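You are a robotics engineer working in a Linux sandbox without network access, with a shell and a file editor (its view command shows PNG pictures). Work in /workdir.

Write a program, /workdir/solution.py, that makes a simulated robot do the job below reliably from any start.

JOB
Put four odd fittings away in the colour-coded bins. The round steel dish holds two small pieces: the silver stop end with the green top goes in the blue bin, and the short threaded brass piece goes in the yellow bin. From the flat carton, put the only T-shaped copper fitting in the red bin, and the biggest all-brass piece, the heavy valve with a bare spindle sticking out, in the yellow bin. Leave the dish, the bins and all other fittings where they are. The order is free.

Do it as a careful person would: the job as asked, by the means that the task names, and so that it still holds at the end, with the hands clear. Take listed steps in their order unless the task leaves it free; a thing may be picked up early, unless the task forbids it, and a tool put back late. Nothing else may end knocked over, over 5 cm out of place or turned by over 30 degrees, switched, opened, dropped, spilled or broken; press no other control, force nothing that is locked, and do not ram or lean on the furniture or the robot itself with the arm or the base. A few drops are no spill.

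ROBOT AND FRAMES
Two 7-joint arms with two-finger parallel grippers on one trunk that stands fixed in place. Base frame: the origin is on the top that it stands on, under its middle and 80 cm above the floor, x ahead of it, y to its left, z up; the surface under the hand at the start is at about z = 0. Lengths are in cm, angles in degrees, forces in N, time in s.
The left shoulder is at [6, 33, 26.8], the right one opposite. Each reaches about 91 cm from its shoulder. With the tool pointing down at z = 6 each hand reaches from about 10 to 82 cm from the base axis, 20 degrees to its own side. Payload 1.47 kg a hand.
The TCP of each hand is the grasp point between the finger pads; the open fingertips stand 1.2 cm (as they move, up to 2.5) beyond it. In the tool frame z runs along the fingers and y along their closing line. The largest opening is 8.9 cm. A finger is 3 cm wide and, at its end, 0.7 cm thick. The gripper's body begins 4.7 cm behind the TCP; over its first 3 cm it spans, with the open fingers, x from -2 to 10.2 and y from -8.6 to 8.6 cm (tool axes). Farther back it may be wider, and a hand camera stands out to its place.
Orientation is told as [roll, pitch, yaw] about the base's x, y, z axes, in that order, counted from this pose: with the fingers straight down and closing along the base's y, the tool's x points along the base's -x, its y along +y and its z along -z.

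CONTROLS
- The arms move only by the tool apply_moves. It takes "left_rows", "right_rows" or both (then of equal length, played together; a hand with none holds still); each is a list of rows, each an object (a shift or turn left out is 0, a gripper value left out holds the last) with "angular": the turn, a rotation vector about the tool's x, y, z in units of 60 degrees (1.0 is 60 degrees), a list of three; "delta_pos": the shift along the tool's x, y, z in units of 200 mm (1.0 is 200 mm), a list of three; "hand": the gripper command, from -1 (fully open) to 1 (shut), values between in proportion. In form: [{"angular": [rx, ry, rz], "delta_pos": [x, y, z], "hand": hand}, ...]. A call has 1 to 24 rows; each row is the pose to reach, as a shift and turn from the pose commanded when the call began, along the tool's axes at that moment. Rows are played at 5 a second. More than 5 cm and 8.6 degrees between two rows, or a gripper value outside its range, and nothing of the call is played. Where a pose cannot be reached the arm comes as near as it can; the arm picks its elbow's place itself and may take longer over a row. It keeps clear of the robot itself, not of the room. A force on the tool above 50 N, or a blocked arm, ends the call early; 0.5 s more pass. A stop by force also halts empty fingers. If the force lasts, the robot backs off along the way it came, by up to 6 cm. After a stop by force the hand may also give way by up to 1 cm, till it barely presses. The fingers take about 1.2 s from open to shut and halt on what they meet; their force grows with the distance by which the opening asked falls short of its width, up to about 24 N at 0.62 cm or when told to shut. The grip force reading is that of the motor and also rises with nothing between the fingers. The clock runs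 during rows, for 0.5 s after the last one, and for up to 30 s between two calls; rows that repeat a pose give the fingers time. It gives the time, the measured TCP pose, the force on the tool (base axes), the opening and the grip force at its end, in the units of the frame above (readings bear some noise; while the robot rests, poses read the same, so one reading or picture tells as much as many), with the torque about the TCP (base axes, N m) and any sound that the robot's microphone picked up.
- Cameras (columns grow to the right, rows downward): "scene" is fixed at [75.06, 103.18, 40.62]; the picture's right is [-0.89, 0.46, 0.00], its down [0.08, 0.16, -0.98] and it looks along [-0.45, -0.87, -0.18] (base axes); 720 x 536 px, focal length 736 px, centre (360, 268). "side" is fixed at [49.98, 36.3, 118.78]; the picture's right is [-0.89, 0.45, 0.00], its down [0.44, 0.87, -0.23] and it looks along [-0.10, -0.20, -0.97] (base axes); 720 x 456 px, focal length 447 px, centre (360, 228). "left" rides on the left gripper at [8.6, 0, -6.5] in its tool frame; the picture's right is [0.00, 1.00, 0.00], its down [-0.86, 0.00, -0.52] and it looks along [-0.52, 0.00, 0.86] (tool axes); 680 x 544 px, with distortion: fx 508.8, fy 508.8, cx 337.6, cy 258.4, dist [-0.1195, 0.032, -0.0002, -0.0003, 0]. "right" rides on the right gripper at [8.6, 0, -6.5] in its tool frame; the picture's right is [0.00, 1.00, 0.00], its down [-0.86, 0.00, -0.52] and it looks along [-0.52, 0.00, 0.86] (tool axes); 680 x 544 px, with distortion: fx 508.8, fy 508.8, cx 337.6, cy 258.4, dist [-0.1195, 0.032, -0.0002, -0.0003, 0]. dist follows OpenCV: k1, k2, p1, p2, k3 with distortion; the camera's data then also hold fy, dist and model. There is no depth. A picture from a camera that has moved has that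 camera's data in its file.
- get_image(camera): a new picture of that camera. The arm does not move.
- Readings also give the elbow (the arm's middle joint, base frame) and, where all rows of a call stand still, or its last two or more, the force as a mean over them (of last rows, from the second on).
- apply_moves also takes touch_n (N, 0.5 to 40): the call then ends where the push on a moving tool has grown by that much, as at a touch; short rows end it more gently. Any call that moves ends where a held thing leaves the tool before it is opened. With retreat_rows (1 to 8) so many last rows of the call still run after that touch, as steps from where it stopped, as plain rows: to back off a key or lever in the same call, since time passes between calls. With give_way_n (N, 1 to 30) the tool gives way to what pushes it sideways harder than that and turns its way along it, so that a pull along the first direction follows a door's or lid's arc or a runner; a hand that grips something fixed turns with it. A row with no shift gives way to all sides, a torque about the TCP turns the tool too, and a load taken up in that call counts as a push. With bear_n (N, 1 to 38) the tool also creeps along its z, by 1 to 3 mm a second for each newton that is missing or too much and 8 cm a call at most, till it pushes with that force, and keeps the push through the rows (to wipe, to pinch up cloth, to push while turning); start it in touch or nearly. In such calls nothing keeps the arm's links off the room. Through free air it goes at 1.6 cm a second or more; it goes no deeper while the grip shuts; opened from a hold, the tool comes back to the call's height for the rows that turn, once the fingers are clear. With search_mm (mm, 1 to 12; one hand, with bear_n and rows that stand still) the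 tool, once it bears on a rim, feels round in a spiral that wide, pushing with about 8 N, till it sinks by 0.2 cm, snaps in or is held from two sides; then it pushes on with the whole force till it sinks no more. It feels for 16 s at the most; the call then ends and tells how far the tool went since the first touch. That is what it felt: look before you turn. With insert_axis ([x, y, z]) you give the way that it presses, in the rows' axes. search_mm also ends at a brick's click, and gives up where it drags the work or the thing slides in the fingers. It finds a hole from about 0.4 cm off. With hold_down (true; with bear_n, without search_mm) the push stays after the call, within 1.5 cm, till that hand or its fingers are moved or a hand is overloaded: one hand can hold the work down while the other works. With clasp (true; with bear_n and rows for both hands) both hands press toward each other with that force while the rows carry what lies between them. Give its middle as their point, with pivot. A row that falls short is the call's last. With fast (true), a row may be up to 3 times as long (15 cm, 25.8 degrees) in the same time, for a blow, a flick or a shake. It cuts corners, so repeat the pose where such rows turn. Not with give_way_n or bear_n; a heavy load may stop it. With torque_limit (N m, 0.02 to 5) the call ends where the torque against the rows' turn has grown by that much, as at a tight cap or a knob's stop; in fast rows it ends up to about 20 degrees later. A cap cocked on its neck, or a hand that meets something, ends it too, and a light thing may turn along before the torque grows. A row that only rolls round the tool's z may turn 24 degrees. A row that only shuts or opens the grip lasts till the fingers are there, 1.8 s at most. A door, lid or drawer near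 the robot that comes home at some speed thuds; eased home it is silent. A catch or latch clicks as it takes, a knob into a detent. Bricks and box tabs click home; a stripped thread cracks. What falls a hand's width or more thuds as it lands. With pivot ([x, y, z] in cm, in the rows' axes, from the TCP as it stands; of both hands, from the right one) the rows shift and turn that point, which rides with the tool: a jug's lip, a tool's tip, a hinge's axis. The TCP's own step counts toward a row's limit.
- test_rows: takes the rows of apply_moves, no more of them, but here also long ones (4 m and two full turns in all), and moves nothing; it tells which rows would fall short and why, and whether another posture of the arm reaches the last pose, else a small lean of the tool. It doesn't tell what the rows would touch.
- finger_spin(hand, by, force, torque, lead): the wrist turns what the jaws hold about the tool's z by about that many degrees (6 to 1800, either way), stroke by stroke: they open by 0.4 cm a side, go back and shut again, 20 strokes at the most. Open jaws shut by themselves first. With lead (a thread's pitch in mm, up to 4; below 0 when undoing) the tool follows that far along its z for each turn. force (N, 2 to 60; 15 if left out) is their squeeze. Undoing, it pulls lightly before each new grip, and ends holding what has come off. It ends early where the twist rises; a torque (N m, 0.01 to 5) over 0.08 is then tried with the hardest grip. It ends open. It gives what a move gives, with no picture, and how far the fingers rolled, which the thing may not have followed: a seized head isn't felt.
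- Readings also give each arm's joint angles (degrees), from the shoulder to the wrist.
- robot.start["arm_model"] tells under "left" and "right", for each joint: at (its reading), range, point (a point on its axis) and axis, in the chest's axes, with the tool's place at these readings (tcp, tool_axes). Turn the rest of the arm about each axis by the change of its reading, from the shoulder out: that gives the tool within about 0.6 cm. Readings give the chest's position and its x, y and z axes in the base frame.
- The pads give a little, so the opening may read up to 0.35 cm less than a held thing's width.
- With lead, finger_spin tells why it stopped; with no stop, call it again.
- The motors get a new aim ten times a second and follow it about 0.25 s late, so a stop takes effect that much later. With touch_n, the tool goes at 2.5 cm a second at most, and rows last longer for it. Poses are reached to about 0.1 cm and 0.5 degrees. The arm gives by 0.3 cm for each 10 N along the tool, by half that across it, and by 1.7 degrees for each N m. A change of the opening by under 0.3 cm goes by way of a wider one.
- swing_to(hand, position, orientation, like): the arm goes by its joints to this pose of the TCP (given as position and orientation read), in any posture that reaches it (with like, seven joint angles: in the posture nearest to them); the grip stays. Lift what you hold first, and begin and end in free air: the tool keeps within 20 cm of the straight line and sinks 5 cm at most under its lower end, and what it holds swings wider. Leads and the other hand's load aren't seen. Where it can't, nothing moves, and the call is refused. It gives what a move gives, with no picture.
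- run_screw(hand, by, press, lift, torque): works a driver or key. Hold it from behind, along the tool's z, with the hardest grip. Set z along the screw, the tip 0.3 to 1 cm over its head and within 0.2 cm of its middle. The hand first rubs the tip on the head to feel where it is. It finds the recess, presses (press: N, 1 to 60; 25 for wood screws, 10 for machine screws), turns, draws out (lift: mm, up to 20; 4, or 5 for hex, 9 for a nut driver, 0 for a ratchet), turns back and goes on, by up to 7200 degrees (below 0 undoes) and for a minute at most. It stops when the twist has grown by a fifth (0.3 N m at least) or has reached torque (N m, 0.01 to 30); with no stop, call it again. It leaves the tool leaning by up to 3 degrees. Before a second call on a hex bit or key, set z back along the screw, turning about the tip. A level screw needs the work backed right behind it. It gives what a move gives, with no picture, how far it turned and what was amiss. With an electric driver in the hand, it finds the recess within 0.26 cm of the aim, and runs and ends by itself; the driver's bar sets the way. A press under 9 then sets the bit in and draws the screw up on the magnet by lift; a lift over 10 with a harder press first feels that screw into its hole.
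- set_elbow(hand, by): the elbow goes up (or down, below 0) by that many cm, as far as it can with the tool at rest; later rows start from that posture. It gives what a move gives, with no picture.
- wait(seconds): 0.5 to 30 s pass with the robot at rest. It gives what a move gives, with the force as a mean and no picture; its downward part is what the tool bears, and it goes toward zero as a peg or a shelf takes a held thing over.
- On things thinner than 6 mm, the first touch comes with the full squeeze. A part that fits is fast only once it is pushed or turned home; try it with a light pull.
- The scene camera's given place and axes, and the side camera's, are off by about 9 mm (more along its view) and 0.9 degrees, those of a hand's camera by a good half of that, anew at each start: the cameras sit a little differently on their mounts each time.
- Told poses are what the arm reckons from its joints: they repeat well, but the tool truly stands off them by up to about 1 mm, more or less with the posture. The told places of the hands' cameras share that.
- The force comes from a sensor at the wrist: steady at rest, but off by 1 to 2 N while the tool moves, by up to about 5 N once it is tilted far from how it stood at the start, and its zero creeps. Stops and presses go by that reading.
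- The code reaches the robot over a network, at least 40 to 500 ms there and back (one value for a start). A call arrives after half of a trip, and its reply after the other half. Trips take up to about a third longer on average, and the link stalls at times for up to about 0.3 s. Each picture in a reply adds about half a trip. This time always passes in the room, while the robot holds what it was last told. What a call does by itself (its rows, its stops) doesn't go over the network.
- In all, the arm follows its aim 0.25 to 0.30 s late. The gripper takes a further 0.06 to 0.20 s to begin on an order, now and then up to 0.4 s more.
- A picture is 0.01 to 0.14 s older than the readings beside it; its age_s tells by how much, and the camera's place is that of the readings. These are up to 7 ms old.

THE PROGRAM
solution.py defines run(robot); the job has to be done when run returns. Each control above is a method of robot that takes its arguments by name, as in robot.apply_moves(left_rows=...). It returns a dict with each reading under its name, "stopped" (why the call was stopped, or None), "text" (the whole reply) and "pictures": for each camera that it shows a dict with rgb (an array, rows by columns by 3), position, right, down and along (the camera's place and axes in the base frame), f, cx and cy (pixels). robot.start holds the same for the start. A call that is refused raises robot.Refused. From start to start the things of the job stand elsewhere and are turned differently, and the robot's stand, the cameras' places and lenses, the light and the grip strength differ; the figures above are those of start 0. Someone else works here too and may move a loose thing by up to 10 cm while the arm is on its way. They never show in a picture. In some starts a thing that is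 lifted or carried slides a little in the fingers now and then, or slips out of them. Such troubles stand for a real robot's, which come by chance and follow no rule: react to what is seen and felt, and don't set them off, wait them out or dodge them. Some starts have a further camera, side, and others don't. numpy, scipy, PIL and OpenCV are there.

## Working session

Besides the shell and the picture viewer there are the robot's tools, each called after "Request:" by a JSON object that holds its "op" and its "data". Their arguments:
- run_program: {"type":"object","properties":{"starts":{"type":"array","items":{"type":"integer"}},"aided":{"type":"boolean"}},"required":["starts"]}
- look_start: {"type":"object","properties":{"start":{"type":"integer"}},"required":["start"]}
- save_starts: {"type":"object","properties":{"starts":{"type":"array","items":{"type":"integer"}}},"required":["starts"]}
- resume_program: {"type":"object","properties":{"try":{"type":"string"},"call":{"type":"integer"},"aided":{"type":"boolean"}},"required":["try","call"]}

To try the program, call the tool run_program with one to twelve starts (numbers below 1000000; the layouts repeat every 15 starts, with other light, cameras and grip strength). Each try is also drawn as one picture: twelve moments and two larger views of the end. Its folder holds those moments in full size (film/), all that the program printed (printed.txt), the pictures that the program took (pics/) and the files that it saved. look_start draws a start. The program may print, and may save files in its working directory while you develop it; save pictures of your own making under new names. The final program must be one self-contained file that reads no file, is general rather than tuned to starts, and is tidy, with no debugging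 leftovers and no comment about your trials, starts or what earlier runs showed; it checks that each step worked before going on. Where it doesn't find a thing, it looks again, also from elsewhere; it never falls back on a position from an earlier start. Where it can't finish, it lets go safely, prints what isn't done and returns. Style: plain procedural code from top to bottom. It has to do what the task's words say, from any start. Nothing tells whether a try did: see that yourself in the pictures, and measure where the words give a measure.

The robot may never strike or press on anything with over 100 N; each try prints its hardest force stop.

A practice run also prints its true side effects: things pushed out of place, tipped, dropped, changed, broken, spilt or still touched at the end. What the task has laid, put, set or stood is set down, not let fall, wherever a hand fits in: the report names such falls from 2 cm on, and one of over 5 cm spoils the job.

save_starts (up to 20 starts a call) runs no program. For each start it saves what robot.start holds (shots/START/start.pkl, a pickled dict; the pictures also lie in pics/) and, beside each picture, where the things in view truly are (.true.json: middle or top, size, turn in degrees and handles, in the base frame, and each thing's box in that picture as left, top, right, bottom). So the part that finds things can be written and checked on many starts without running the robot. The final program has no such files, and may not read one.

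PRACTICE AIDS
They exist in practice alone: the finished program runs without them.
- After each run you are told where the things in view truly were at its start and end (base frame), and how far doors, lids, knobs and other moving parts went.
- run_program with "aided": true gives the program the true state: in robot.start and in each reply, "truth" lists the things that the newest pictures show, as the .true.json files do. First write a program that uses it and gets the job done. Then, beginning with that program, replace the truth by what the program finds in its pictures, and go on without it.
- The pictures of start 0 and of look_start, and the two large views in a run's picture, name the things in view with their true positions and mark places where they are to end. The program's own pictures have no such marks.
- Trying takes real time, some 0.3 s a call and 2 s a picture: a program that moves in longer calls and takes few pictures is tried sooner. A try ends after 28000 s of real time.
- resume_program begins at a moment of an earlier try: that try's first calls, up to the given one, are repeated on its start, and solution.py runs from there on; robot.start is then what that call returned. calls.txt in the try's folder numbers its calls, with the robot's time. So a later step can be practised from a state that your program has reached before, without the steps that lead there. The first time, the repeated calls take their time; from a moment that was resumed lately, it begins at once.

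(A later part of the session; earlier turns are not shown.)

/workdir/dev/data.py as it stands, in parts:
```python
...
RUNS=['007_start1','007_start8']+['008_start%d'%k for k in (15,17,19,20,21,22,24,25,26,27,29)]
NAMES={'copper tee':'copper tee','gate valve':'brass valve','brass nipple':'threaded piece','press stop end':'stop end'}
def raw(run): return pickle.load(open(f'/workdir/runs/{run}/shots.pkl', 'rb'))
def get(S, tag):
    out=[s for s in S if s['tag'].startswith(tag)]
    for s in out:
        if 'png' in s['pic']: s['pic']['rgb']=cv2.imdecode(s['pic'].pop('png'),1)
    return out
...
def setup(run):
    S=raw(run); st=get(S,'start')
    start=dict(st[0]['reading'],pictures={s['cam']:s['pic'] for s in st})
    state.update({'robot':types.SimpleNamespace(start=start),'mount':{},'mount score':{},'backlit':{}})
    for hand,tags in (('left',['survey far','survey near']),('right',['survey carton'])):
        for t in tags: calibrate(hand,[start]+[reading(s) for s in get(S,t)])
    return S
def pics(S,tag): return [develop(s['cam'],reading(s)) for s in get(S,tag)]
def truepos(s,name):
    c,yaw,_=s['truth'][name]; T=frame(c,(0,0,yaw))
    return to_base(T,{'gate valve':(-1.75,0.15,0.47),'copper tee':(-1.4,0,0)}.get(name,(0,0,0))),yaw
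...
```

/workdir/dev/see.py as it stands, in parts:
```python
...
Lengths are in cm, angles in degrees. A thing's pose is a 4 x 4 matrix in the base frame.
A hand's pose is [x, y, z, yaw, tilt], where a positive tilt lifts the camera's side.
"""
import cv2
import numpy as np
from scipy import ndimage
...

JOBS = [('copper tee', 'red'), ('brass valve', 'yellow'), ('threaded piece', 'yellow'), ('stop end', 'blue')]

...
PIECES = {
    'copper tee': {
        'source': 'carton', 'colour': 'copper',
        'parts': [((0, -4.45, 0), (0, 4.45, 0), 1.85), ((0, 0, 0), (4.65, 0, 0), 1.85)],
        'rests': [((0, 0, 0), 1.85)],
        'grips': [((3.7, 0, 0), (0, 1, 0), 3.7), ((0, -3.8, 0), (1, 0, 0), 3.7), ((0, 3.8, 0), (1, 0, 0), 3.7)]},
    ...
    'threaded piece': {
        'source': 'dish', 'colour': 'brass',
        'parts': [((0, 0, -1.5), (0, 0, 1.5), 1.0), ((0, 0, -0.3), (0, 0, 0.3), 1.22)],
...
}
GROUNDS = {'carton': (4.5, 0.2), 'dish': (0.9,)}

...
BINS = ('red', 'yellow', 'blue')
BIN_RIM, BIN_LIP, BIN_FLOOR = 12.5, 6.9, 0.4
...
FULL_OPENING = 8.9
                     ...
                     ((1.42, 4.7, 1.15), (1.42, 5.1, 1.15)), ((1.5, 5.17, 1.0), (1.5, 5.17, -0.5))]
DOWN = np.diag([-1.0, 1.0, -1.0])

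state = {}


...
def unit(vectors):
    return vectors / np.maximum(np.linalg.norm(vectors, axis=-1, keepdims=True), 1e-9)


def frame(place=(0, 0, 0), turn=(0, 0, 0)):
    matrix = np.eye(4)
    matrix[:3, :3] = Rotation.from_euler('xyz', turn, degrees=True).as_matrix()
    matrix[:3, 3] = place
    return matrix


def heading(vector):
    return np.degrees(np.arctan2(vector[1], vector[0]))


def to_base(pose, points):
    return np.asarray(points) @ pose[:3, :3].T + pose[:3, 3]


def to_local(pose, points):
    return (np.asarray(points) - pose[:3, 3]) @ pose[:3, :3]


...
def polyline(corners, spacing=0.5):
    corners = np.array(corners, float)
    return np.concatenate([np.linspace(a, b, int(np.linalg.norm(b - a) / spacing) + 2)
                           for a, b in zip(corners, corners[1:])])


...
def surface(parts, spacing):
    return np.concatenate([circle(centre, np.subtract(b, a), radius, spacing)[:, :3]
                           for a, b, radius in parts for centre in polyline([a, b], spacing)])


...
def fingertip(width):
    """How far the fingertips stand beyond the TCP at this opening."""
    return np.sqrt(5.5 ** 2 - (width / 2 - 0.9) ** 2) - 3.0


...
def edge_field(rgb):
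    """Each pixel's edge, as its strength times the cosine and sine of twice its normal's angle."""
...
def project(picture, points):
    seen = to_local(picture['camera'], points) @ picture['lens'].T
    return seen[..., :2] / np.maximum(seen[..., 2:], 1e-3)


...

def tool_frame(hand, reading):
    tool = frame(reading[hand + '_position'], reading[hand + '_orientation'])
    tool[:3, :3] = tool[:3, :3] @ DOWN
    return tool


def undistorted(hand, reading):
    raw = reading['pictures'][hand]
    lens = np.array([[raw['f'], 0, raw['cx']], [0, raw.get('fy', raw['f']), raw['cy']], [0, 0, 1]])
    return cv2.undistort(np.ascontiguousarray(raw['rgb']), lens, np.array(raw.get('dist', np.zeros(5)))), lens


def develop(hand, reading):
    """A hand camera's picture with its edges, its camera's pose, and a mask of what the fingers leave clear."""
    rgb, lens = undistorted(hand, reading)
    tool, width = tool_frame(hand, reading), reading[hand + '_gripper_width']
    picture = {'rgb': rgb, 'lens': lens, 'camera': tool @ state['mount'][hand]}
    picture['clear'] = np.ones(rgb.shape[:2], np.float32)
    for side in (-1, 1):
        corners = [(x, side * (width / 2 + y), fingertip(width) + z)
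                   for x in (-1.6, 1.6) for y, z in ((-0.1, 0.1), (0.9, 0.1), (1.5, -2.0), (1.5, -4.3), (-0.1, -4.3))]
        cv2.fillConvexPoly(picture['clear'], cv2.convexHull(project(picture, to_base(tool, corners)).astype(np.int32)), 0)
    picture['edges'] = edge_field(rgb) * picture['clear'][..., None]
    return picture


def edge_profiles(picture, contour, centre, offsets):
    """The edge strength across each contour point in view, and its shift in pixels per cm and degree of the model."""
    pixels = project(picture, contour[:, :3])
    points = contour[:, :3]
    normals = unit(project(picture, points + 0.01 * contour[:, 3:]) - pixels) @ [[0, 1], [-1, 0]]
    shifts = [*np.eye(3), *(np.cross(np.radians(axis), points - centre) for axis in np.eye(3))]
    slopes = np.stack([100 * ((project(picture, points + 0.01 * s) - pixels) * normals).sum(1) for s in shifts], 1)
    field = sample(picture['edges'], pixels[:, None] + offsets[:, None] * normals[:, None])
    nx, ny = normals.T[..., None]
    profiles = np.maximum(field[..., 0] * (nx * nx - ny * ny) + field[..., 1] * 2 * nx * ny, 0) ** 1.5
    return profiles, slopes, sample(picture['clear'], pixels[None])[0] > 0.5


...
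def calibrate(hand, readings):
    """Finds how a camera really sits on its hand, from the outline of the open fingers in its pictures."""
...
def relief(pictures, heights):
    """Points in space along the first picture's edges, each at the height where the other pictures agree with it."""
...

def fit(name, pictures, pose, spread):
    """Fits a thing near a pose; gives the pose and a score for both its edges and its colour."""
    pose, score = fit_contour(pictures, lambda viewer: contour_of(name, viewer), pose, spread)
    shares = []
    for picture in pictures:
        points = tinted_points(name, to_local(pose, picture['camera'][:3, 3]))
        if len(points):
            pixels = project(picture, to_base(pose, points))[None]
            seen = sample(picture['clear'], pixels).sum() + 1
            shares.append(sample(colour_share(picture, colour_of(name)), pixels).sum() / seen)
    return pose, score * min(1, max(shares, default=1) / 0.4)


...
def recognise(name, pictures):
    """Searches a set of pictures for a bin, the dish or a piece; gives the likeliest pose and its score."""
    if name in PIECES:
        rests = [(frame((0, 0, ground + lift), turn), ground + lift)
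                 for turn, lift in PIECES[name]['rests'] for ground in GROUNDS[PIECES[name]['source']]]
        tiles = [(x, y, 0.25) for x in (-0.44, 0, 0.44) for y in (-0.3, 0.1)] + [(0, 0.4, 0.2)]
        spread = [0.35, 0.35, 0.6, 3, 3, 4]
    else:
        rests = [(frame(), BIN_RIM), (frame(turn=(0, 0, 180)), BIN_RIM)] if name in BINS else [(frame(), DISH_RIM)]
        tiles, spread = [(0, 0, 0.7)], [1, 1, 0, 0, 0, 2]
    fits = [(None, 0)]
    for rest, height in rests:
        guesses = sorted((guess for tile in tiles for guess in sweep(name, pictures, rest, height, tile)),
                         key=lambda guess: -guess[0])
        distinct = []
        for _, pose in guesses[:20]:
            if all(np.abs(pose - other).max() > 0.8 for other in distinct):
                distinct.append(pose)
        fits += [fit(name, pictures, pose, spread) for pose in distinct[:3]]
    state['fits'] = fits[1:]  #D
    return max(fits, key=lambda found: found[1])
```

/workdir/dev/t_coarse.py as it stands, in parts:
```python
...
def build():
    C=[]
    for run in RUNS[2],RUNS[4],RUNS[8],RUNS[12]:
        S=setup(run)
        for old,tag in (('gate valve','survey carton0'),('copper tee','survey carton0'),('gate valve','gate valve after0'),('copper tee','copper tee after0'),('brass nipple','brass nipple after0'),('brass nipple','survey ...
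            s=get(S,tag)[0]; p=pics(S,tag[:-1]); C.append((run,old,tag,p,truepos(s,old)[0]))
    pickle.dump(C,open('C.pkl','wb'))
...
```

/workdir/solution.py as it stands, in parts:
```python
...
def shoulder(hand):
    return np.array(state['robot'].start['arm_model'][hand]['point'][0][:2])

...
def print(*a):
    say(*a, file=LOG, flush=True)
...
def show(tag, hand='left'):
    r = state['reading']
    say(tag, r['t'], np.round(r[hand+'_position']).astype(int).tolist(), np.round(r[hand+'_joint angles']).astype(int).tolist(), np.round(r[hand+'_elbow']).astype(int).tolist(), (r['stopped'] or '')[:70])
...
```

```bash
cd /workdir/dev; python - <<'E'
s=open('see.py').read()
s=s.replace("A hand's pose is [x, y, z, yaw, tilt], where a positive tilt lifts the camera's side.","A hand's pose is [x, y, z, roll, tilt, yaw], as the robot reads it; a positive tilt lifts the camera's side.")
s=s.replace("'source': 'carton', ","").replace("'source': 'dish', 'colour': 'brass'","'colour': 'brass', 'in dish': True")
s=s.replace("GROUNDS = {'carton': (4.5, 0.2), 'dish': (0.9,)}","# The top of the carton, and the middle of the bench, a bin's floor and the dish's floor.\nGROUNDS = (4.5, 0.7)")
s=s.replace("GROUNDS[PIECES[name]['source']]","GROUNDS")
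s=s.replace("DOWN = np.diag([-1.0, 1.0, -1.0])","DOWN = np.diag([-1.0, 1.0, -1.0, 1.0])")
old=s[s.index("def tool_frame("):s.index("def undistorted(")]
s=s.replace(old,'''def tool_at(hand_pose):
    return frame(hand_pose[:3], hand_pose[3:]) @ DOWN


def tool_frame(hand, reading):
    return tool_at([*reading[hand + '_position'], *reading[hand + '_orientation']])


''')
old=s[s.index("def develop("):s.index("def edge_profiles(")]
s=s.replace(old,'''def develop(hand, reading):
    """A hand camera's picture with its edges, its camera's pose, and a mask of what fingers and load leave clear."""
    rgb, lens = undistorted(hand, reading)
    tool, width = tool_frame(hand, reading), reading[hand + '_gripper_width']
    picture = {'rgb': rgb, 'lens': lens, 'camera': tool @ state['mount'][hand], 'clear': np.ones(rgb.shape[:2], np.float32)}
    section = ((-0.1, 0.1), (0.9, 0.1), (1.5, -2.0), (1.5, -4.3), (-0.1, -4.3))
    blocks = [[(x, side * (width / 2 + y), fingertip(width) + z) for x in (-1.6, 1.6) for y, z in section]
              for side in (-1, 1)]
    if hand in state['load']:
        blocks.append(1.15 * state['load'][hand])
    for block in blocks:
        cv2.fillConvexPoly(picture['clear'], cv2.convexHull(project(picture, to_base(tool, block)).astype(np.int32)), 0)
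    picture['edges'] = edge_field(rgb) * picture['clear'][..., None]
    return picture


''')
s=s.replace('''state = {}
''','''# Wide views as (hand, x, y, yaw); the first few are always taken, the others only in a search.
STATIONS = [('right', 48, -10, -90), ('left', 38, 54, -90), ('left', 46, 25, -90), ('left', 21, 15, -70),
            ('left', 22, 56, -90), ('left', 42, 6, -120), ('right', 28, -12, -60), ('right', 50, -32, -120)]
FIRST_STATIONS = 4
PARKING = {'left': (32, 48), 'right': (36, -33)}
TRAVEL_HEIGHT = 38
# The hand leans so that its camera stays above a bin's rim while the fingers reach the floor.
TILT = 20
# Scores of a fit: worth a closer look, recognised, and recognised without searching for a better one.
LIKELY, SURE, PLAIN = 0.2, 0.27, 0.33
CELL, MAP_CELLS, MAP_LEVELS = 0.25, 200, 120
ATTEMPTS = 6

state = {}
''')
open('see.py','w').write(s)
s=open('data.py').read()
s=s.replace("'backlit':{}}","'backlit':{},'load':{}}")
open('data.py','w').write(s)
E
cat > job.py <<'E'


# ---------------------------------------------------------------- room for the hands

def hand_points(width):
    """Points on the outside of a hand at this opening, in its tool frame."""
    tip, inner, knuckle = fingertip(width), width / 2, 5.3 + 0.43 * width
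    quarter = np.concatenate([polyline(corners) for corners in (
        [(0, inner, tip), (1.5, inner, tip), (1.5, inner + 0.8, tip), (0, inner + 0.8, tip)],
        [(0, inner + 1.4, tip - 1), (1.5, inner + 1.4, tip - 1), (1.5, inner + 1.4, tip - 4.3),
         (0.8, inner + 2.0, tip - 4.5), (0.8, knuckle, tip - 6.8), (0.8, knuckle, tip - 8.2), (0.8, 5.2, -9)],
        [(0, 5.2, -4.7), (2.2, 5.0, -4.7), (2.5, 4.2, -4.7), (2.5, 0, -4.7), (3.8, 0, -15), (4.2, 0, -22)],
        [(2.4, 4.8, -4.7), (3.2, 4.4, -15)])])
    box = polyline([(-3.0, 1.7, -8.2), (-5.8, 1.7, -8.2), (-5.8, 0, -8.2), (-5.8, 1.7, -8.2), (-5.8, 1.7, -12.8)])
    camera = polyline([(3.6, 0.5, -11.8), (7.2, 1.4, -8.2), (9.5, 1.4, -6.5), (9.5, 0, -6.5), (9.5, 1.4, -6.5),
                       (11.2, 1.4, -8.6)])
    half = np.concatenate([quarter, quarter * [-1, 1, 1], box, camera])
    return np.concatenate([half, half * [1, -1, 1]])


def bin_walls():
    """Points along the top of a bin's walls, in its own frame."""
    rims = [[(-x, y - 1.1, BIN_RIM), (-x, y, BIN_RIM), (back, y, BIN_RIM), (back, -y, BIN_RIM), (-x, -y, BIN_RIM),
             (-x, 1.1 - y, BIN_RIM)] for x, y, back in ((11.9, 7.5, 11.9), (11.7, 7.3, 11.1), (11.5, 7.1, 10.4))]
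    lips = [[(x, -7.1, BIN_LIP), (x, 7.1, BIN_LIP)] for x in (-11.75, -11.45, -11.15)]
    return np.concatenate([polyline(corners, 0.1) for corners in rims + lips])


def obstacles(points):
    """These points with the tall things of the wide views added, and with each bin's walls as its model has them."""
    points, walls = np.concatenate([points, *state['tall'].values()]), []
    for pose in (state['poses'][colour] for colour in BINS if colour in state['poses']):
        x, y, z = to_local(pose, points).T
        beyond = np.maximum(np.abs(x) - 11.3, np.abs(y) - 7.1)
        points = points[(np.abs(beyond) > 1.3) | (z > BIN_RIM + 2)]
        walls.append(to_base(pose, bin_walls()))
    return np.concatenate([points, *walls])


def map_index(points):
    x, y, z = np.rint(np.transpose(points) / CELL).astype(int)
    return (x * MAP_CELLS + y) * MAP_LEVELS + np.clip(z, 0, MAP_LEVELS - 1)


def room_map(points):
    """The distance to the nearest obstacle on a grid around the origin; each point is solid down to the bench."""
    index = np.clip(np.rint(points[:, :2] / CELL).astype(int) + MAP_CELLS // 2, 0, MAP_CELLS - 1)
    heights = np.full((MAP_CELLS, MAP_CELLS), -1.0)
    heights[0, 0] = 0
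    np.maximum.at(heights, tuple(index.T), points[:, 2])
    free = CELL * np.arange(MAP_LEVELS) > heights[..., None]
    return ndimage.distance_transform_edt(free, CELL).astype(np.float32)


def room_for(body, shifts, distances):
    """The room that a body has at each level shift; the more of it is cramped, the lower, down to below zero."""
    middle = CELL * (MAP_CELLS // 2) * np.array([1, 1, 0])
    gaps = distances.take(map_index(shifts)[:, None] + map_index(body + middle))
    return np.minimum(gaps.min(1), 1.2) - 0.01 * np.maximum(0.6 - gaps, 0).sum(1)


def clear_height(hand, track):
    """The height from which a hand and its load pass over all known things along a track."""
    points = obstacles(np.empty((0, 3)))
    hang = np.linalg.norm(state['load'].get(hand, [(0, 0, 2.5)]), axis=1).max()
    distance = cKDTree(polyline([track[0], *track], 1)[:, :2]).query(points[:, :2])[0]
    needed = points[:, 2] + np.interp(distance, (9, 13, 15), (hang + 2.5, -2, -40))
    return min(needed.max(initial=BIN_RIM + hang + 2.5), TRAVEL_HEIGHT)


# ---------------------------------------------------------------- moving the hands

def shoulder(hand):
    start = state['robot'].start
    return np.add(start['chest position'], start['arm_model'][hand]['point'][0])


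def bearing(hand, place):
    return heading(np.subtract(place[:2], shoulder(hand)[:2]))


def wrist_turn(hand, pose):
    return pose[5] - bearing(hand, pose) + 180


def hand_pose(hand, place, yaw, tilt=TILT):
    """A hand's pose, with the yaw wound so that the last joint stays within its range."""
    pose = np.array([*place, 0, tilt, yaw], float)
    pose[5] -= 360 * round(wrist_turn(hand, pose) / 360)
    return pose


def present_pose(hand):
    reading = state['reading']
    pose = np.array([*reading[hand + '_position'], *reading[hand + '_orientation']], float)
    joint = reading[hand + '_joint angles'][6] * (1 if hand == 'left' else -1)
    pose[5] -= 360 * round((wrist_turn(hand, pose) - joint) / 360)
    return pose


def raised(pose, by):
    return pose + (0, 0, by, 0, 0, 0)


def at_least(pose, height):
    return raised(pose, max(height - pose[2], 0))


def drawback(hand, pose):
    """What speaks against a pose: a cramped or stretched arm, a wrist near its limit, failures in the same pose."""
    span = np.linalg.norm(to_base(tool_at(pose), (0, 0, -25)) - shoulder(hand))
    failures = sum(np.abs((pose - failed) / (1, 1, 3, 9, 9, 15)).max() < 1.2 for failed in state['failed'])
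    return max(21 - span, span - 64, 0) / 5 + max(abs(wrist_turn(hand, pose)) - 150, 0) / 50 + 0.5 * failures


def route(hand, start, goal):
    """Poses that lead up, across and down to a goal, bent away from the arm's own column."""
    line = np.linspace(start, goal, 6)
    offsets = line[:, :2] - shoulder(hand)[:2]
    radii = np.linalg.norm(offsets, axis=1)
    radii[1:-1] = np.maximum(radii[1:-1], min(max(radii[0], radii[-1]), 26))
    line[:, :2] = shoulder(hand)[:2] + unit(offsets) * radii[:, None]
    height = clear_height(hand, line[:, :3])
    line[:, 2] = np.linspace(max(start[2], height), max(goal[2], height), 6)
    return [*line, goal]


def path_marks(path, step, angle):
    """Counts along a path in steps, each of at most this length and angle."""
    changes = np.diff(path, axis=0)
    lengths = np.maximum(np.linalg.norm(changes[:, :3], axis=1) / step, np.linalg.norm(changes[:, 3:], axis=1) / angle)
    return np.concatenate([[0], np.cumsum(lengths + 1e-6)])


def rows_along(hand, path, marks, where):
    poses = np.column_stack([np.interp(where, marks, column) for column in path.T])
    changes = [np.linalg.solve(tool_frame(hand, state['reading']), tool_at(pose)) for pose in poses]
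    rows = [{'delta_pos': (change[:3, 3] / 20).tolist(),
             'angular': (Rotation.from_matrix(change[:3, :3]).as_rotvec(degrees=True) / 60).tolist()} for change in changes]
    return {hand + '_rows': rows}, poses[-1]


def reachable(hand, poses):
    path = np.array([present_pose(hand), *poses])
    marks = path_marks(path, 60, 70)
    rows, _ = rows_along(hand, path, marks, marks[1:])
    try:
        return 'every row is in reach' in state['robot'].test_rows(**rows)['text']
    except state['robot'].Refused:
        return False


def move(hand, poses, step=4.0, **options):
    """Moves a hand through poses, easing in and out; tells whether it got there."""
    path = np.array([present_pose(hand), *poses])
    marks = path_marks(path, step, 7.5)
    legs = int(marks[-1] // 21.5) + 1
    count = int(np.ceil(marks[-1] / legs)) + 2
    speeds = np.minimum(np.minimum(np.arange(1, count + 1), np.arange(count, 0, -1)), 3)
    for leg in range(legs):
        rows, end = rows_along(hand, path, marks, (leg + np.cumsum(speeds) / speeds.sum()) * marks[-1] / legs)
        state['reading'] = state['robot'].apply_moves(**rows, **options)
        if state['reading']['stopped'] or np.abs(tool_frame(hand, state['reading']) - tool_at(end)).max() > 0.8:
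            return False
    return True


def set_opening(hand, width):
    """Asks for an opening, and gives the one that the fingers come to."""
    command = float(np.clip(1 - 2 * width / FULL_OPENING, -1, 1))
    state['reading'] = state['robot'].apply_moves(**{hand + '_rows': [{'hand': command}] * 2})
    return state['reading'][hand + '_gripper_width']


def staging(hand, pose):
    """A high pose in easy reach, in the same direction from the shoulder and turned alike."""
    offset = pose[:2] - shoulder(hand)[:2]
    place = shoulder(hand)[:2] + unit(offset) * np.clip(np.linalg.norm(offset), 28, 42)
    return np.array([*place, TRAVEL_HEIGHT, 0, pose[4], pose[5]])


def swing(hand, goal):
    """Rises, then swings high over everything to a goal's staging pose, where the arm has its elbow up."""
    here = present_pose(hand)
    if here[2] < TRAVEL_HEIGHT - 3:
        move(hand, route(hand, here, staging(hand, here)))
    if present_pose(hand)[2] < TRAVEL_HEIGHT - 3:
        move(hand, [at_least(present_pose(hand), TRAVEL_HEIGHT)])
    if present_pose(hand)[2] < TRAVEL_HEIGHT - 5:
        return False
    pose, side = staging(hand, goal), 1 if hand == 'left' else -1
    like = [-side * bearing(hand, pose), -30, 0, 130, 0, 70, side * wrist_turn(hand, pose)]
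    try:
        state['reading'] = state['robot'].swing_to(hand=hand, position=pose[:3].tolist(), like=np.array(like).tolist(),
                                                   orientation=((pose[3:] + 180) % 360 - 180).tolist())
    except state['robot'].Refused:
        return False
    return not state['reading']['stopped']


def park(hand):
    goal = hand_pose(hand, (*PARKING[hand], TRAVEL_HEIGHT), -90)
    if np.abs(present_pose(hand)[:3] - goal[:3]).max() > 3:
        swing(hand, goal)


def other(hand):
    return 'left' if hand == 'right' else 'right'


def travel(hand, goal, onward=()):
    """Takes a hand to a pose, with the other hand out of its way, if it can reach the onward poses from there too."""
    park(other(hand))
    way = route(hand, present_pose(hand), goal)
    is_near = np.abs((present_pose(hand) - goal) / (15, 15, 30, 20, 20, 50)).max() < 1
    if not (is_near and reachable(hand, [*way, *onward])):
        if not swing(hand, goal):
            return False
        way = route(hand, present_pose(hand), goal)
        if not reachable(hand, [*way, *onward]):
            return False
    return move(hand, way)


# ---------------------------------------------------------------- looking for things

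def take_picture(hand):
    return state['robot'].get_image(camera=hand)


def look(hand, pose, base):
    """Takes three pictures from the corners of a triangle; gives them and the points in space that they show."""
    readings = [take_picture(hand)]
    for side in (0.5, -0.5):
        if move(hand, [pose + (*to_base(frame(turn=(0, 0, pose[5])), (-0.87 * base, side * base, 0)), 0, 0, 0)]):
            readings.append(take_picture(hand))
    if state['reading'][hand + '_gripper_width'] > FULL_OPENING - 0.2:
        calibrate(hand, readings)
    pictures = [develop(hand, reading) for reading in readings]
    points = relief(pictures, np.arange(-0.6, pose[2] - 7, base / 12))
    for column in (shoulder('left'), shoulder('right')):
        points = points[np.linalg.norm(points[:, :2] - column[:2], axis=1) > 11]
    return pictures, points


def survey(station):
    """Takes the wide view from a station and notes the tall things in it; gives the pictures."""
    hand, x, y, yaw = station
    pose = hand_pose(hand, (x, y, TRAVEL_HEIGHT + 2), yaw)
    if hand in state['load'] or not travel(hand, pose):
        hand = other(hand)
        pose = hand_pose(hand, pose[:3], yaw)
        if not travel(hand, pose):
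            return []
    pictures, points = look(hand, pose, 5)
    state['tall'][station] = points[points[:, 2] > BIN_RIM + 1.5]
    return pictures


def first_survey():
    """Notes where each thing seems to be, from the wide views."""
    for station in STATIONS[:FIRST_STATIONS]:
        pictures = survey(station)
        for name in (*BINS, 'dish', *(name for name in PIECES if not PIECES[name].get('in dish'))):
            best = state['scores'].get(name, LIKELY)
            if pictures and best < (SURE if name in PIECES else PLAIN):
                pose, score = recognise(name, pictures)
                if score > best:
                    state['poses'][name], state['scores'][name] = pose, score


def look_closely(first_hand, name, lead):
    """Looks at a place from near by; gives the pictures and the points in space, or nothing if it is out of reach."""
    distance, yaws = (35, heading(lead[:, 0]) + np.array([-90, 90])) if name in BINS else (25, range(0, 360, 30))
    for hand in (first_hand, other(first_hand)):
        views = [hand_pose(hand, lead[:3, 3], yaw) for yaw in yaws]
        for view in views:
            view[:3] = to_base(tool_at(view), -state['mount'][hand][:3, 3] - distance * state['mount'][hand][:3, 2])
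        views = [at_least(view, clear_height(hand, [view[:3]])) for view in views]
        views.sort(key=lambda view: drawback(hand, view) + abs(view[5] - present_pose(hand)[5]) / 1000)
        for view in views[:3]:
            if drawback(hand, view) < 2 and travel(hand, view):
                if hand not in state['load']:
                    set_opening(hand, FULL_OPENING)
                return look(hand, view, 3)
    return [], None


def leads(name):
    """Poses near which a thing may be, the likeliest first; the later ones come from new wide views."""
    known = [name, 'dish'] if PIECES.get(name, {}).get('in dish') else [name]
    known = [state['poses'][thing] for thing in known if thing in state['poses']]
    yield from known
    if known and name in PIECES:
        for angle in np.radians(range(0, 360, 90)):
            yield frame((11 * np.cos(angle), 11 * np.sin(angle), 0)) @ known[0]
    for station in STATIONS:
        pictures = survey(station)
        for thing in (name, 'dish') if pictures and PIECES.get(name, {}).get('in dish') else (name,) * bool(pictures):
            pose, score = recognise(thing, pictures)
            if score > LIKELY:
                yield pose


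def find(hand, name):
    """Looks till a thing is recognised in the middle of a close view, and notes its pose and what is around it."""
    for lead in leads(name):
        for _ in range(3):
            pictures, points = look_closely(hand, name, lead)
            if not pictures:
                break
            pose, score = fit(name, pictures, lead, spread_of(name))
            if score < PLAIN or name in BINS:
                pose, score = max((pose, score), recognise(name, pictures), key=lambda found: found[1])
            is_central = np.linalg.norm(pose[:2, 3] - lead[:2, 3]) < 5
            if is_central and score > SURE:
                if name in PIECES:
                    points = points[in_sight_of_piece(name, pose, pictures[0], points)]
                state['poses'][name], state['scores'][name], state['around'][name] = pose, score, points
                return True
            if is_central or score < LIKELY:
                break
            lead = pose
    return False


def in_sight_of_piece(name, pose, picture, points):
    """Which points lie beside a piece in a picture, and are no part of it."""
    own = project(picture, to_base(pose, surface(PIECES[name]['parts'], 0.1)))
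    return cKDTree(own).query(project(picture, points))[0] > 7


def is_still_there(hand, name):
    """Checks in one new picture that a thing has stayed where it was found."""
    known = state['poses'][name]
    pose, score = fit(name, [develop(hand, take_picture(hand))], known, np.multiply(spread_of(name), (.5, .5, .2, .5, .5, .5)))
    return score > 0.72 * state['scores'][name] and np.linalg.norm(pose[:3, 3] - known[:3, 3]) < 0.6


# ---------------------------------------------------------------- planning

def grasp_options(hand, name):
    """Ways to grip a piece as (merit, pose, width, opening), best first."""
    pose = state['poses'][name]
    ground = to_base(pose, surface(PIECES[name]['parts'], 0.3))[:, 2].min()
    points, origin = state['around'][name], frame((*pose[:2, 3], 0))
    distances = room_map(to_local(origin, obstacles(points[points[:, 2] > ground + 0.7] + (0, 0, 0.4))))
    options = []
    for point, way, width in PIECES[name]['grips']:
        closing = pose[:3, :3] @ way
        for side, tilt in product((-90, 90), (TILT, TILT - 7, TILT + 6)) if abs(closing[2]) < 0.2 else ():
            grasp = hand_pose(hand, to_base(pose, point), heading(closing) + side, tilt)
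            grasp[:3] = to_base(tool_at(grasp), (0, 0, 0.9 - fingertip(width)))
            grasp[2] += max(0, ground + 0.3 - to_base(tool_at(grasp), hand_points(width))[:, 2].min())
            rooms = []
            for gap in (0.9, 0.65, 0.4):
                body = to_local(origin, to_base(tool_at(grasp), hand_points(width + 2 * gap)))
                rooms.append((min(room_for(body, np.zeros((1, 3)), distances)[0], gap + 0.1) + 0.01 * gap, width + 2 * gap))
            room, opening = max(rooms)
            turn = abs(grasp[5] - present_pose(hand)[5])
            options.append((room - drawback(hand, grasp) - abs(tilt - TILT) / 60 - turn / 2000, grasp, width, opening))
    return sorted(options, key=lambda option: -option[0])


def bin_room(colour):
    points = state['around'][colour]
    return room_map(to_local(state['poses'][colour], obstacles(points[points[:, 2] > BIN_FLOOR + 0.8] + (0, 0, 0.4))))


def put_options(hand, colour, grasp, width, load, distances):
    """Poses in which a hand sets its load on a bin's floor, as (merit, pose), best first."""
    box, outside = state['poses'][colour], np.concatenate([hand_points(width + 1), load])
    shifts = np.mgrid[-7:6.1:1, -5.5:5.6:CELL, 0:1].reshape(3, -1).T
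    options = []
    for side, askew, lean in product((-90, 90), (0, -12, 12), (0, 5)):
        body = to_base(tool_at([0, 0, 0, 0, grasp[4] + lean, side + askew]), outside)
        lift = (0, 0, BIN_FLOOR - body[:, 2].min())
        merits = np.minimum(room_for(body + lift, shifts, distances), 0.9) - 0.004 * shifts[:, 0]
        for best in np.argsort(-merits)[:12]:
            pose = hand_pose(hand, to_base(box, shifts[best] + lift), heading(box[:, 0]) + side + askew, grasp[4] + lean)
            turn = abs(wrist_turn(hand, pose) - wrist_turn(hand, grasp))
            options.append((merits[best] - drawback(hand, pose) - lean / 50 - abs(askew) / 400 - turn / 1000, pose))
    return sorted(options, key=lambda option: -option[0])


def plans(hand, name, colour):
    """The best few ways to take a piece to its bin."""
    shape, distances = to_base(state['poses'][name], surface(PIECES[name]['parts'], 0.7)), bin_room(colour)
    found = []
    for merit, grasp, width, opening in grasp_options(hand, name)[:14]:
        load = to_local(tool_at(grasp), shape)
        put_merit, put = put_options(hand, colour, grasp, width, load, distances)[0]
        found.append({'merit': merit + put_merit + min(merit, put_merit), 'grasp': grasp, 'width': width,
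                      'opening': opening, 'load': load, 'put': put})
    return sorted(found, key=lambda plan: -plan['merit'])[:5]


# ---------------------------------------------------------------- the job

def is_holding(hand, name):
    """Squeezes to see whether the piece is still there; if not, notes the ground below as the place to look."""
    if set_opening(hand, 0) > 1.2:
        return True
    print(f'The {name} is out of the fingers; looking for it again.')
    state['poses'][name] = frame((*present_pose(hand)[:2], GROUNDS[0]))
    state['load'].pop(hand, None)
    return False


def let_go(hand, name, plan):
    """Opens the fingers a little, notes where that leaves the piece, and rises straight up."""
    here = present_pose(hand)
    state['poses'][name] = tool_at(here) @ np.linalg.solve(tool_at(plan['grasp']), plan['piece'])
    state['load'].pop(hand, None)
    set_opening(hand, max(state['reading'][hand + '_gripper_width'], plan['width']) + 1.0)
    move(hand, [at_least(here, clear_height(hand, [here[:3]]))], step=2)


def pick_up(hand, name, colour, check_first):
    """Grips a piece and lifts it a little; gives the plan that it followed, or None."""
    for plan in plans(hand, name, colour):
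        grasp, plan['piece'] = plan['grasp'], state['poses'][name]
        set_opening(hand, plan['opening'])
        if travel(hand, raised(grasp, 6), [grasp, *route(hand, grasp, plan['put'])]):
            break
    else:
        return None
    if check_first and not is_still_there(hand, name):
        print(f'The {name} does not show where it was; looking again.')
        return None
    move(hand, [grasp], step=1, touch_n=5)
    if present_pose(hand)[2] > grasp[2] + 0.6 or abs(set_opening(hand, 0) - plan['width']) > 0.6:
        print(f'The fingers did not close on the {name}.')
        state['failed'].append(grasp)
        set_opening(hand, plan['opening'])
        return None
    state['load'][hand] = plan['load']
    move(hand, [raised(grasp, 4)], step=1.5)
    return plan if is_holding(hand, name) else None


def lower(hand, pose):
    """Goes straight down to a pose till the load touches; gives how far above the pose that was."""
    if move(hand, [raised(pose, 1)], step=2, touch_n=5):
        move(hand, [raised(pose, -1)], step=0.3, touch_n=3)
    return present_pose(hand)[2] - pose[2]


def set_down(hand, name, colour, plan):
    """Carries the held piece to its bin and sets it on the floor there, or else back where it was."""
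    put, check_first, allowed = plan['put'], True, 1.2
    for _ in range(4):
        way = route(hand, present_pose(hand), put)
        is_over = reachable(hand, way) and move(hand, way[:-1], step=3)
        if not is_holding(hand, name):
            return
        if not (is_over or travel(hand, way[-2], [put])):
            state['failed'].append(put)
        elif check_first and not is_still_there(hand, colour):
            print(f'The {colour} bin does not show where it was; looking again.')
        elif lower(hand, put) < allowed:
            let_go(hand, name, plan)
            return
        else:
            print(f'The {name} met something above the floor of the {colour} bin.')
            state['failed'].append(put)
            allowed += 1.5
        before = state['poses'][colour]
        if not is_holding(hand, name) or not find(hand, colour):
            break
        check_first = np.abs(state['poses'][colour] - before).max() > 0.5
        put = put_options(hand, colour, plan['grasp'], plan['width'], plan['load'], bin_room(colour))[0][1]
    if hand in state['load']:
        travel(hand, raised(plan['grasp'], 6))
        lower(hand, plan['grasp'])
        let_go(hand, name, plan)


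def lies_in(name, colour):
    x, y, z = to_local(state['poses'][colour], state['poses'][name][:3, 3])
    return abs(x) < 11 and abs(y) < 7 and z < BIN_LIP


def put_away(name, colour):
    """Does one piece's part of the job; tells whether the piece was seen in its bin afterwards."""
    places = [state['poses'][thing][:3, 3] for thing in (colour, name) if thing in state['poses']]
    hand = min(PARKING, key=lambda hand: max((np.linalg.norm(place - shoulder(hand)) for place in places), default=0))
    if not find(hand, colour):
        return False
    for attempt in range(ATTEMPTS + 1):
        before = state['poses'].get(name)
        if not find(hand, name):
            return False
        if lies_in(name, colour):
            return True
        if attempt < ATTEMPTS:
            check_first = attempt == 0 or np.abs(state['poses'][name] - before).max() > 0.5
            plan = pick_up(hand, name, colour, check_first)
            if plan:
                set_down(hand, name, colour, plan)
    return False


def run(robot):
    state.update({key: {} for key in ('mount', 'mount score', 'backlit', 'load', 'poses', 'scores', 'around', 'tall')})
    state.update({'robot': robot, 'reading': robot.start, 'failed': []})
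    for hand in PARKING:
        calibrate(hand, [robot.start])
    first_survey()
    for name, colour in JOBS:
        if put_away(name, colour):
            print(f'The {name} is in the {colour} bin.')
        else:
            print(f'Not done: the {name} is not in the {colour} bin.')
    for hand in PARKING:
        park(hand)
E
python - <<'E'
s=open('/workdir/dev/see.py').read()
s=s.replace('"""\nimport cv2','"""\nfrom itertools import product\n\nimport cv2')
s=s.replace("JOBS = [('copper tee', 'red'), ('brass valve', 'yellow'), ('threaded piece', 'yellow'), ('stop end', 'blue')]","JOBS = [('threaded piece', 'yellow'), ('stop end', 'blue'), ('brass valve', 'yellow'), ('copper tee', 'red')]")
s=s.replace("        spread = [0.35, 0.35, 0.6, 3, 3, 4]\n","").replace("tiles, spread = [(0, 0, 0.7)], [1, 1, 0, 0, 0, 2]","tiles = [(0, 0, 0.7)]").replace("fit(name, pictures, pose, spread) for pose in distinct[:3]","fit(name, pictures, pose, spread_of(name)) for pose in distinct[:3]")
s=s.replace('''def fit(name, pictures''','''def spread_of(name):
    """How far a first guess of a thing's pose may be off, in its three shifts and three turns."""
    return np.array([0.35, 0.35, 0.6, 3, 3, 4] if name in PIECES else [1, 1, 0, 0, 0, 2])


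def fit(name, pictures''')
open('/workdir/dev/see.py','w').write(s)
E
cat > devtail.py <<'E'


import pickle, time
_log = open('log.txt', 'w')
_shots, _last = [], {}
def _say(*a): print(*a, file=_log, flush=True)
def _r(v, n=1): return np.round(np.asarray(v, float), n).tolist()
def _watch(r):
    for t in r.get('truth', []):
        if 'size' not in t: continue
        key = t['name']
        if key == 'parts bin': key = 'red' if t['centre'][1] < 26 else 'yellow' if t['centre'][1] < 43 else 'blue'
        elif key not in ('copper tee', 'gate valve', 'brass nipple', 'press stop end', 'steel parts dish'): continue
        now = (t['centre'], t['yaw'], t['tilt'])
        if key in _last and (np.linalg.norm(np.subtract(now[0], _last[key][0])) > 0.15 or abs(now[1] - _last[key][1]) > 2): _say('      truth', key, now)
        _last[key] = now
def _wrap(name, show):
    inner = globals()[name]
    def outer(*a, **k):
        out = inner(*a, **k)
        text = show(out, *a, **k)
        if text: _say(f"{state['reading']['t']:6.1f} cpu{time.process_time():4.0f} {name}", text)
        return out
    globals()[name] = outer
def _arm(hand):
    r = state['reading']
    return f"{hand} {_r(present_pose(hand))} w={r[hand + '_gripper_width']} gf={r[hand + '_gripper_force']} F={r[hand + '_wrist_force']} J={np.round(r[hand + '_joint angles']).astype(int).tolist()} " + (r['stopped'] or '')[:70] + ''.join(f' {k}: {v}' for k, v in r.items() if 'sound' in k or 'hear' in k)
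def _pose(p): return 'None' if p is None else f"{_r(p[:3, 3], 2)} {_r(Rotation.from_matrix(p[:3, :3]).as_euler('xyz', degrees=True), 0)}"
def _keep(out, hand):
    _watch(out); p = dict(out['pictures'][hand]); p['png'] = cv2.imencode('.jpg', p.pop('rgb'), [1, 97])[1]
    _shots.append(dict(cam=hand, pic=p, truth=dict(_last), reading={k: v for k, v in out.items() if k not in ('pictures', 'truth', 'text')}))
    return f'#{len(_shots) - 1}'
_wrap('take_picture', _keep)
_wrap('move', lambda out, hand, poses, *a, **k: f"{out} {k or ''} " + _arm(hand))
_wrap('swing', lambda out, hand, goal: f"{out} " + _arm(hand))
_wrap('set_opening', lambda out, hand, w: f"{w:.1f} -> {out} {state['reading']['stopped'] or ''}")
_wrap('reachable', lambda out, hand, poses: '' if out else f"NO {hand} {_r(poses[-1])}")
_wrap('calibrate', lambda out, hand, _: f"{hand} {state['mount score'][hand]:.2f} {_r(state['mount'][hand][:3, 3], 2)}")
_wrap('recognise', lambda out, name, _: f"{name} {out[1]:.2f} {_pose(out[0])} rival {max([f[1] for f in state['fits'] if out[0] is not None and np.linalg.norm(f[0][:3, 3] - out[0][:3, 3]) > 1.5] + [0]):.2f}")
_wrap('find', lambda out, hand, name: f"{name} {out} " + (f"{state['scores'][name]:.2f} {_pose(state['poses'][name])} n={len(state['around'][name])}" if out else ''))
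_wrap('is_still_there', lambda out, hand, name: f"{name} {out} {state['fit'][1]:.2f}/{state['scores'][name]:.2f} {_pose(state['fit'][0])}")
_wrap('fit', lambda out, *a: state.__setitem__('fit', out))
_wrap('plans', lambda out, hand, name, colour: (_shots.append(dict(plan=name, state=pickle.dumps({k: v for k, v in state.items() if k in ('poses', 'around', 'tall', 'failed', 'load')}))), name + ''.join(f"\n        {p['merit']:.2f} grasp {_r(p['grasp'])} open {p['opening']:.1f} put {_r(p['put'])}" for p in out[:3]))[1])
_wrap('lower', lambda out, *a: f'{out:.2f}')
_run = run
def run(robot):
    _watch(robot.start); _say('start', _last)
    try:
        _run(robot)
    finally:
        _say('end', _last); pickle.dump((_shots, robot.start), open('shots.pkl', 'wb'))
E
cat > build.sh <<'E'
#!/bin/bash
cd /workdir/dev
if [ "$1" = dev ]; then cat see.py job.py devtail.py > ../solution.py
else cat see.py job.py | grep -v '#D$' | sed "s/return state\['fits'\].*//" > ../solution.py; fi
cat see.py job.py > whole.py
python -m py_compile ../solution.py && rm -rf ../__pycache__ && wc -l ../solution.py
E
chmod +x build.sh; ./build.sh dev
cat > t_plan.py <<'E'
from data import *
import whole
from whole import *
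import see
whole.state=see.state; state=see.state
BIN={'copper tee':'red','gate valve':'yellow','brass nipple':'yellow','press stop end':'blue'}
S=setup(RUNS[int(sys.argv[1])]); state.update({'poses':{},'around':{},'tall':{},'failed':[],'scores':{}})
state['robot'].start.update(pickle.load(open('/workdir/shots/0/start.pkl','rb'))['arm_model'] and {k:v for k,v in pickle.load(open('/workdir/shots/0/start.pkl','rb')).items() if k in('arm_model','chest position')})
s=get(S,'copper tee after0')[0]
for b in BINS:
    bc,byaw,_=s['truth'][b]; state['poses'][b]=frame((*bc[:2],0),(0,0,byaw+90))
for t in ('survey carton','survey far','survey near'):
    p=relief(pics(S,t),np.arange(-0.6,33,5/12)); state['tall'][t]=p[p[:,2]>14]; print(t,len(p),len(state['tall'][t]))
state['around']['red']=relief(pics(S,'survey near'),np.arange(-0.6,18,.25)); state['around']['yellow']=relief(pics(S,'brass nipple after'),np.arange(-0.6,18,.25)); state['around']['blue']=relief(pics(S,'survey far'),np.arange(-0.6,18,.25))
for old,name in NAMES.items():
    P=pics(S,old+' close')[:3]; s=get(S,old+' close')[0]; c,yaw=truepos(s,old); hand=s['cam']; state['reading']=s['reading']
    pose,sc=max((fit(name,P,frame(c,(0,0,yaw+d))@frame(turn=t),[.3,.3,.4,3,3,5]) for d in (0,90) for t,_ in PIECES[name]['rests'][:2]),key=lambda f:f[1])
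    pts=relief(P,np.arange(-0.6,15,.25)); state['poses'][name]=pose; state['around'][name]=pts[in_sight_of_piece(name,pose,P[0],pts)]
    t=time.time(); G=grasp_options(hand,name); t1=time.time()-t; D=bin_room(BIN[old]); shape=to_base(pose,surface(PIECES[name]['parts'],0.7))
    print(name,round(sc,2),len(G),'%.1f s'%t1,len(hand_points(4)),len(shape))
    for m,g,w,o in G[:14 if 'tee' in name else 6]:
        t=time.time(); pm,put=put_options(hand,BIN[old],g,w,to_local(tool_at(g),shape),D)[0]
        print('  %.2f'%m,np.round(g,1).tolist(),round(o,1),'put %.2f'%pm,np.round(to_local(state['poses'][BIN[old]],put[:3]),1).tolist(),np.round(put[4:]).tolist(),'%.2fs'%(time.time()-t),round(clear_height(hand,[g[:3],put[:3]]),1))
E
time python t_plan.py 2
```

```text
1016 ../solution.py
survey carton 18108 0
survey far 8409 0
survey near 10110 29
copper tee 0.31 18 0.9 s 644 440
  0.52 [56.2, -15.6, 7.6, 0.0, 20.0, -6.1] 5.0 put 0.36 [-4.0, 3.8, 3.7] [20.0, -78.0] 0.09s 17.5
  0.47 [59.8, -12.8, 7.7, 0.0, 20.0, -96.1] 5.5 put 0.52 [-5.0, 3.5, 3.8] [20.0, -78.0] 0.09s 17.5
  0.43 [59.9, -11.7, 7.7, 0.0, 20.0, -276.1] 5.0 put -0.17 [-5.0, 0.0, 3.8] [20.0, -90.0] 0.08s 17.5
  0.42 [56.3, -15.6, 7.5, 0.0, 26.0, -6.1] 5.5 put 0.11 [-4.0, 4.2, 3.6] [26.0, -90.0] 0.10s 17.5
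  0.37 [59.8, -12.9, 7.6, 0.0, 26.0, -96.1] 5.5 put 0.32 [-4.0, 4.2, 3.7] [26.0, -90.0] 0.08s 17.5
  0.35 [56.0, -15.6, 7.6, 0.0, 13.0, -6.1] 5.0 put 0.50 [-5.0, 4.0, 4.2] [18.0, -90.0] 0.10s 17.5
  0.35 [59.8, -12.6, 7.7, 0.0, 13.0, -96.1] 5.5 put 0.48 [-5.0, 4.0, 3.8] [13.0, -90.0] 0.09s 17.5
  0.33 [59.9, -11.6, 7.6, 0.0, 26.0, -276.1] 5.0 put -0.24 [-4.0, -1.8, 3.7] [26.0, -90.0] 0.09s 17.5
  0.26 [55.2, -15.5, 7.6, 0.0, 20.0, -186.1] 4.5 put -0.20 [-5.0, -2.2, 3.7] [20.0, -90.0] 0.09s 17.5
  0.26 [59.9, -11.9, 7.7, 0.0, 13.0, -276.1] 5.5 put -0.16 [-5.0, -1.5, 3.8] [13.0, -90.0] 0.09s 17.5
  0.23 [55.3, -15.5, 7.6, 0.0, 13.0, -186.1] 5.5 put -0.16 [-5.0, -2.0, 3.7] [13.0, -90.0] 0.09s 17.5
  0.06 [55.0, -15.5, 7.5, 0.0, 26.0, -186.1] 4.5 put -0.23 [-6.0, -4.0, 3.6] [26.0, -90.0] 0.10s 17.5
  -0.19 [62.7, -16.3, 7.7, 0.0, 20.0, -186.1] 5.5 put 0.86 [-3.0, 3.8, 3.9] [20.0, -90.0] 0.09s 17.5
  -0.29 [62.6, -16.3, 7.7, 0.0, 26.0, -186.1] 5.5 put 0.46 [-4.0, 4.2, 3.8] [26.0, -90.0] 0.09s 17.5
brass valve 0.38 6 0.8 s 644 515
  -0.11 [51.1, -4.3, 7.9, 0.0, 20.0, -263.0] 7.4 put 0.71 [-1.0, -3.2, 3.9] [20.0, -270.0] 0.10s 17.5
  -0.22 [51.0, -4.2, 7.9, 0.0, 26.0, -263.0] 7.4 put -0.08 [-3.0, -3.5, 3.8] [26.0, -258.0] 0.10s 17.5
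  -0.24 [51.1, -4.4, 8.0, 0.0, 13.0, -263.0] 7.4 put 0.76 [-1.0, -3.0, 4.1] [18.0, -270.0] 0.10s 17.5
  -0.33 [51.1, -4.9, 8.0, 0.0, 13.0, -83.0] 7.4 put -0.22 [-5.0, -1.2, 3.9] [13.0, -78.0] 0.10s 17.5
  -0.55 [51.1, -5.0, 7.9, 0.0, 20.0, -83.0] 7.4 put -0.19 [1.0, 0.0, 3.9] [20.0, -90.0] 0.10s 17.5
  -1.03 [51.2, -5.1, 7.9, 0.0, 26.0, -83.0] 7.4 put -0.26 [0.0, -1.5, 3.8] [26.0, -90.0] 0.09s 17.5
threaded piece 0.36 12 0.9 s 644 100
  0.34 [9.0, 11.5, 4.3, 0.0, 20.0, -178.8] 3.7 put 0.60 [-4.0, -4.0, 3.6] [20.0, -270.0] 0.06s 17.5
  0.22 [9.2, 11.5, 4.2, 0.0, 13.0, -178.8] 3.2 put 0.34 [-4.0, -4.2, 3.5] [13.0, -270.0] 0.04s 17.5
  0.16 [10.2, 11.5, 4.3, 0.0, 26.0, -358.8] 4.2 put 0.23 [-4.0, -4.0, 3.6] [26.0, -270.0] 0.05s 17.5
  0.15 [10.1, 11.5, 4.3, 0.0, 20.0, -358.8] 3.7 put 0.75 [-4.0, -4.0, 3.6] [20.0, -270.0] 0.07s 17.5
  0.13 [8.8, 11.5, 4.3, 0.0, 26.0, -178.8] 3.7 put 0.15 [3.0, 4.0, 3.6] [26.0, -90.0] 0.07s 17.5
  0.09 [9.5, 11.0, 4.2, 0.0, 20.0, -88.8] 4.8 put 0.51 [-3.0, -4.0, 3.5] [20.0, -270.0] 0.07s 17.5
stop end 0.44 72 0.8 s 644 130
  1.01 [9.1, 16.4, 5.4, 0.0, 20.0, -135.0] 4.0 put 0.68 [-5.0, -3.7, 4.5] [20.0, -264.0] 0.05s 20.2
  1.00 [9.3, 16.3, 5.4, 0.0, 20.0, -120.0] 4.0 put 0.67 [-5.0, -3.7, 4.5] [20.0, -264.0] 0.07s 20.2
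  1.00 [9.1, 16.5, 5.4, 0.0, 20.0, -150.0] 4.0 put 0.70 [-5.0, -3.7, 4.5] [20.0, -264.0] 0.08s 20.2
  0.92 [9.4, 16.3, 5.4, 0.0, 20.0, -105.0] 4.0 put 0.65 [-5.0, -3.7, 4.5] [20.0, -264.0] 0.08s 20.2
  0.91 [9.0, 16.3, 5.3, 0.0, 26.0, -135.0] 4.0 put 0.27 [-6.0, 3.7, 4.4] [26.0, -72.0] 0.07s 20.2
  0.90 [9.2, 16.2, 5.3, 0.0, 26.0, -120.0] 4.0 put 0.26 [-6.0, 3.7, 4.4] [26.0, -72.0] 0.08s 20.2
real	0m36.241s
user	0m41.234s
sys	0m3.701s
```

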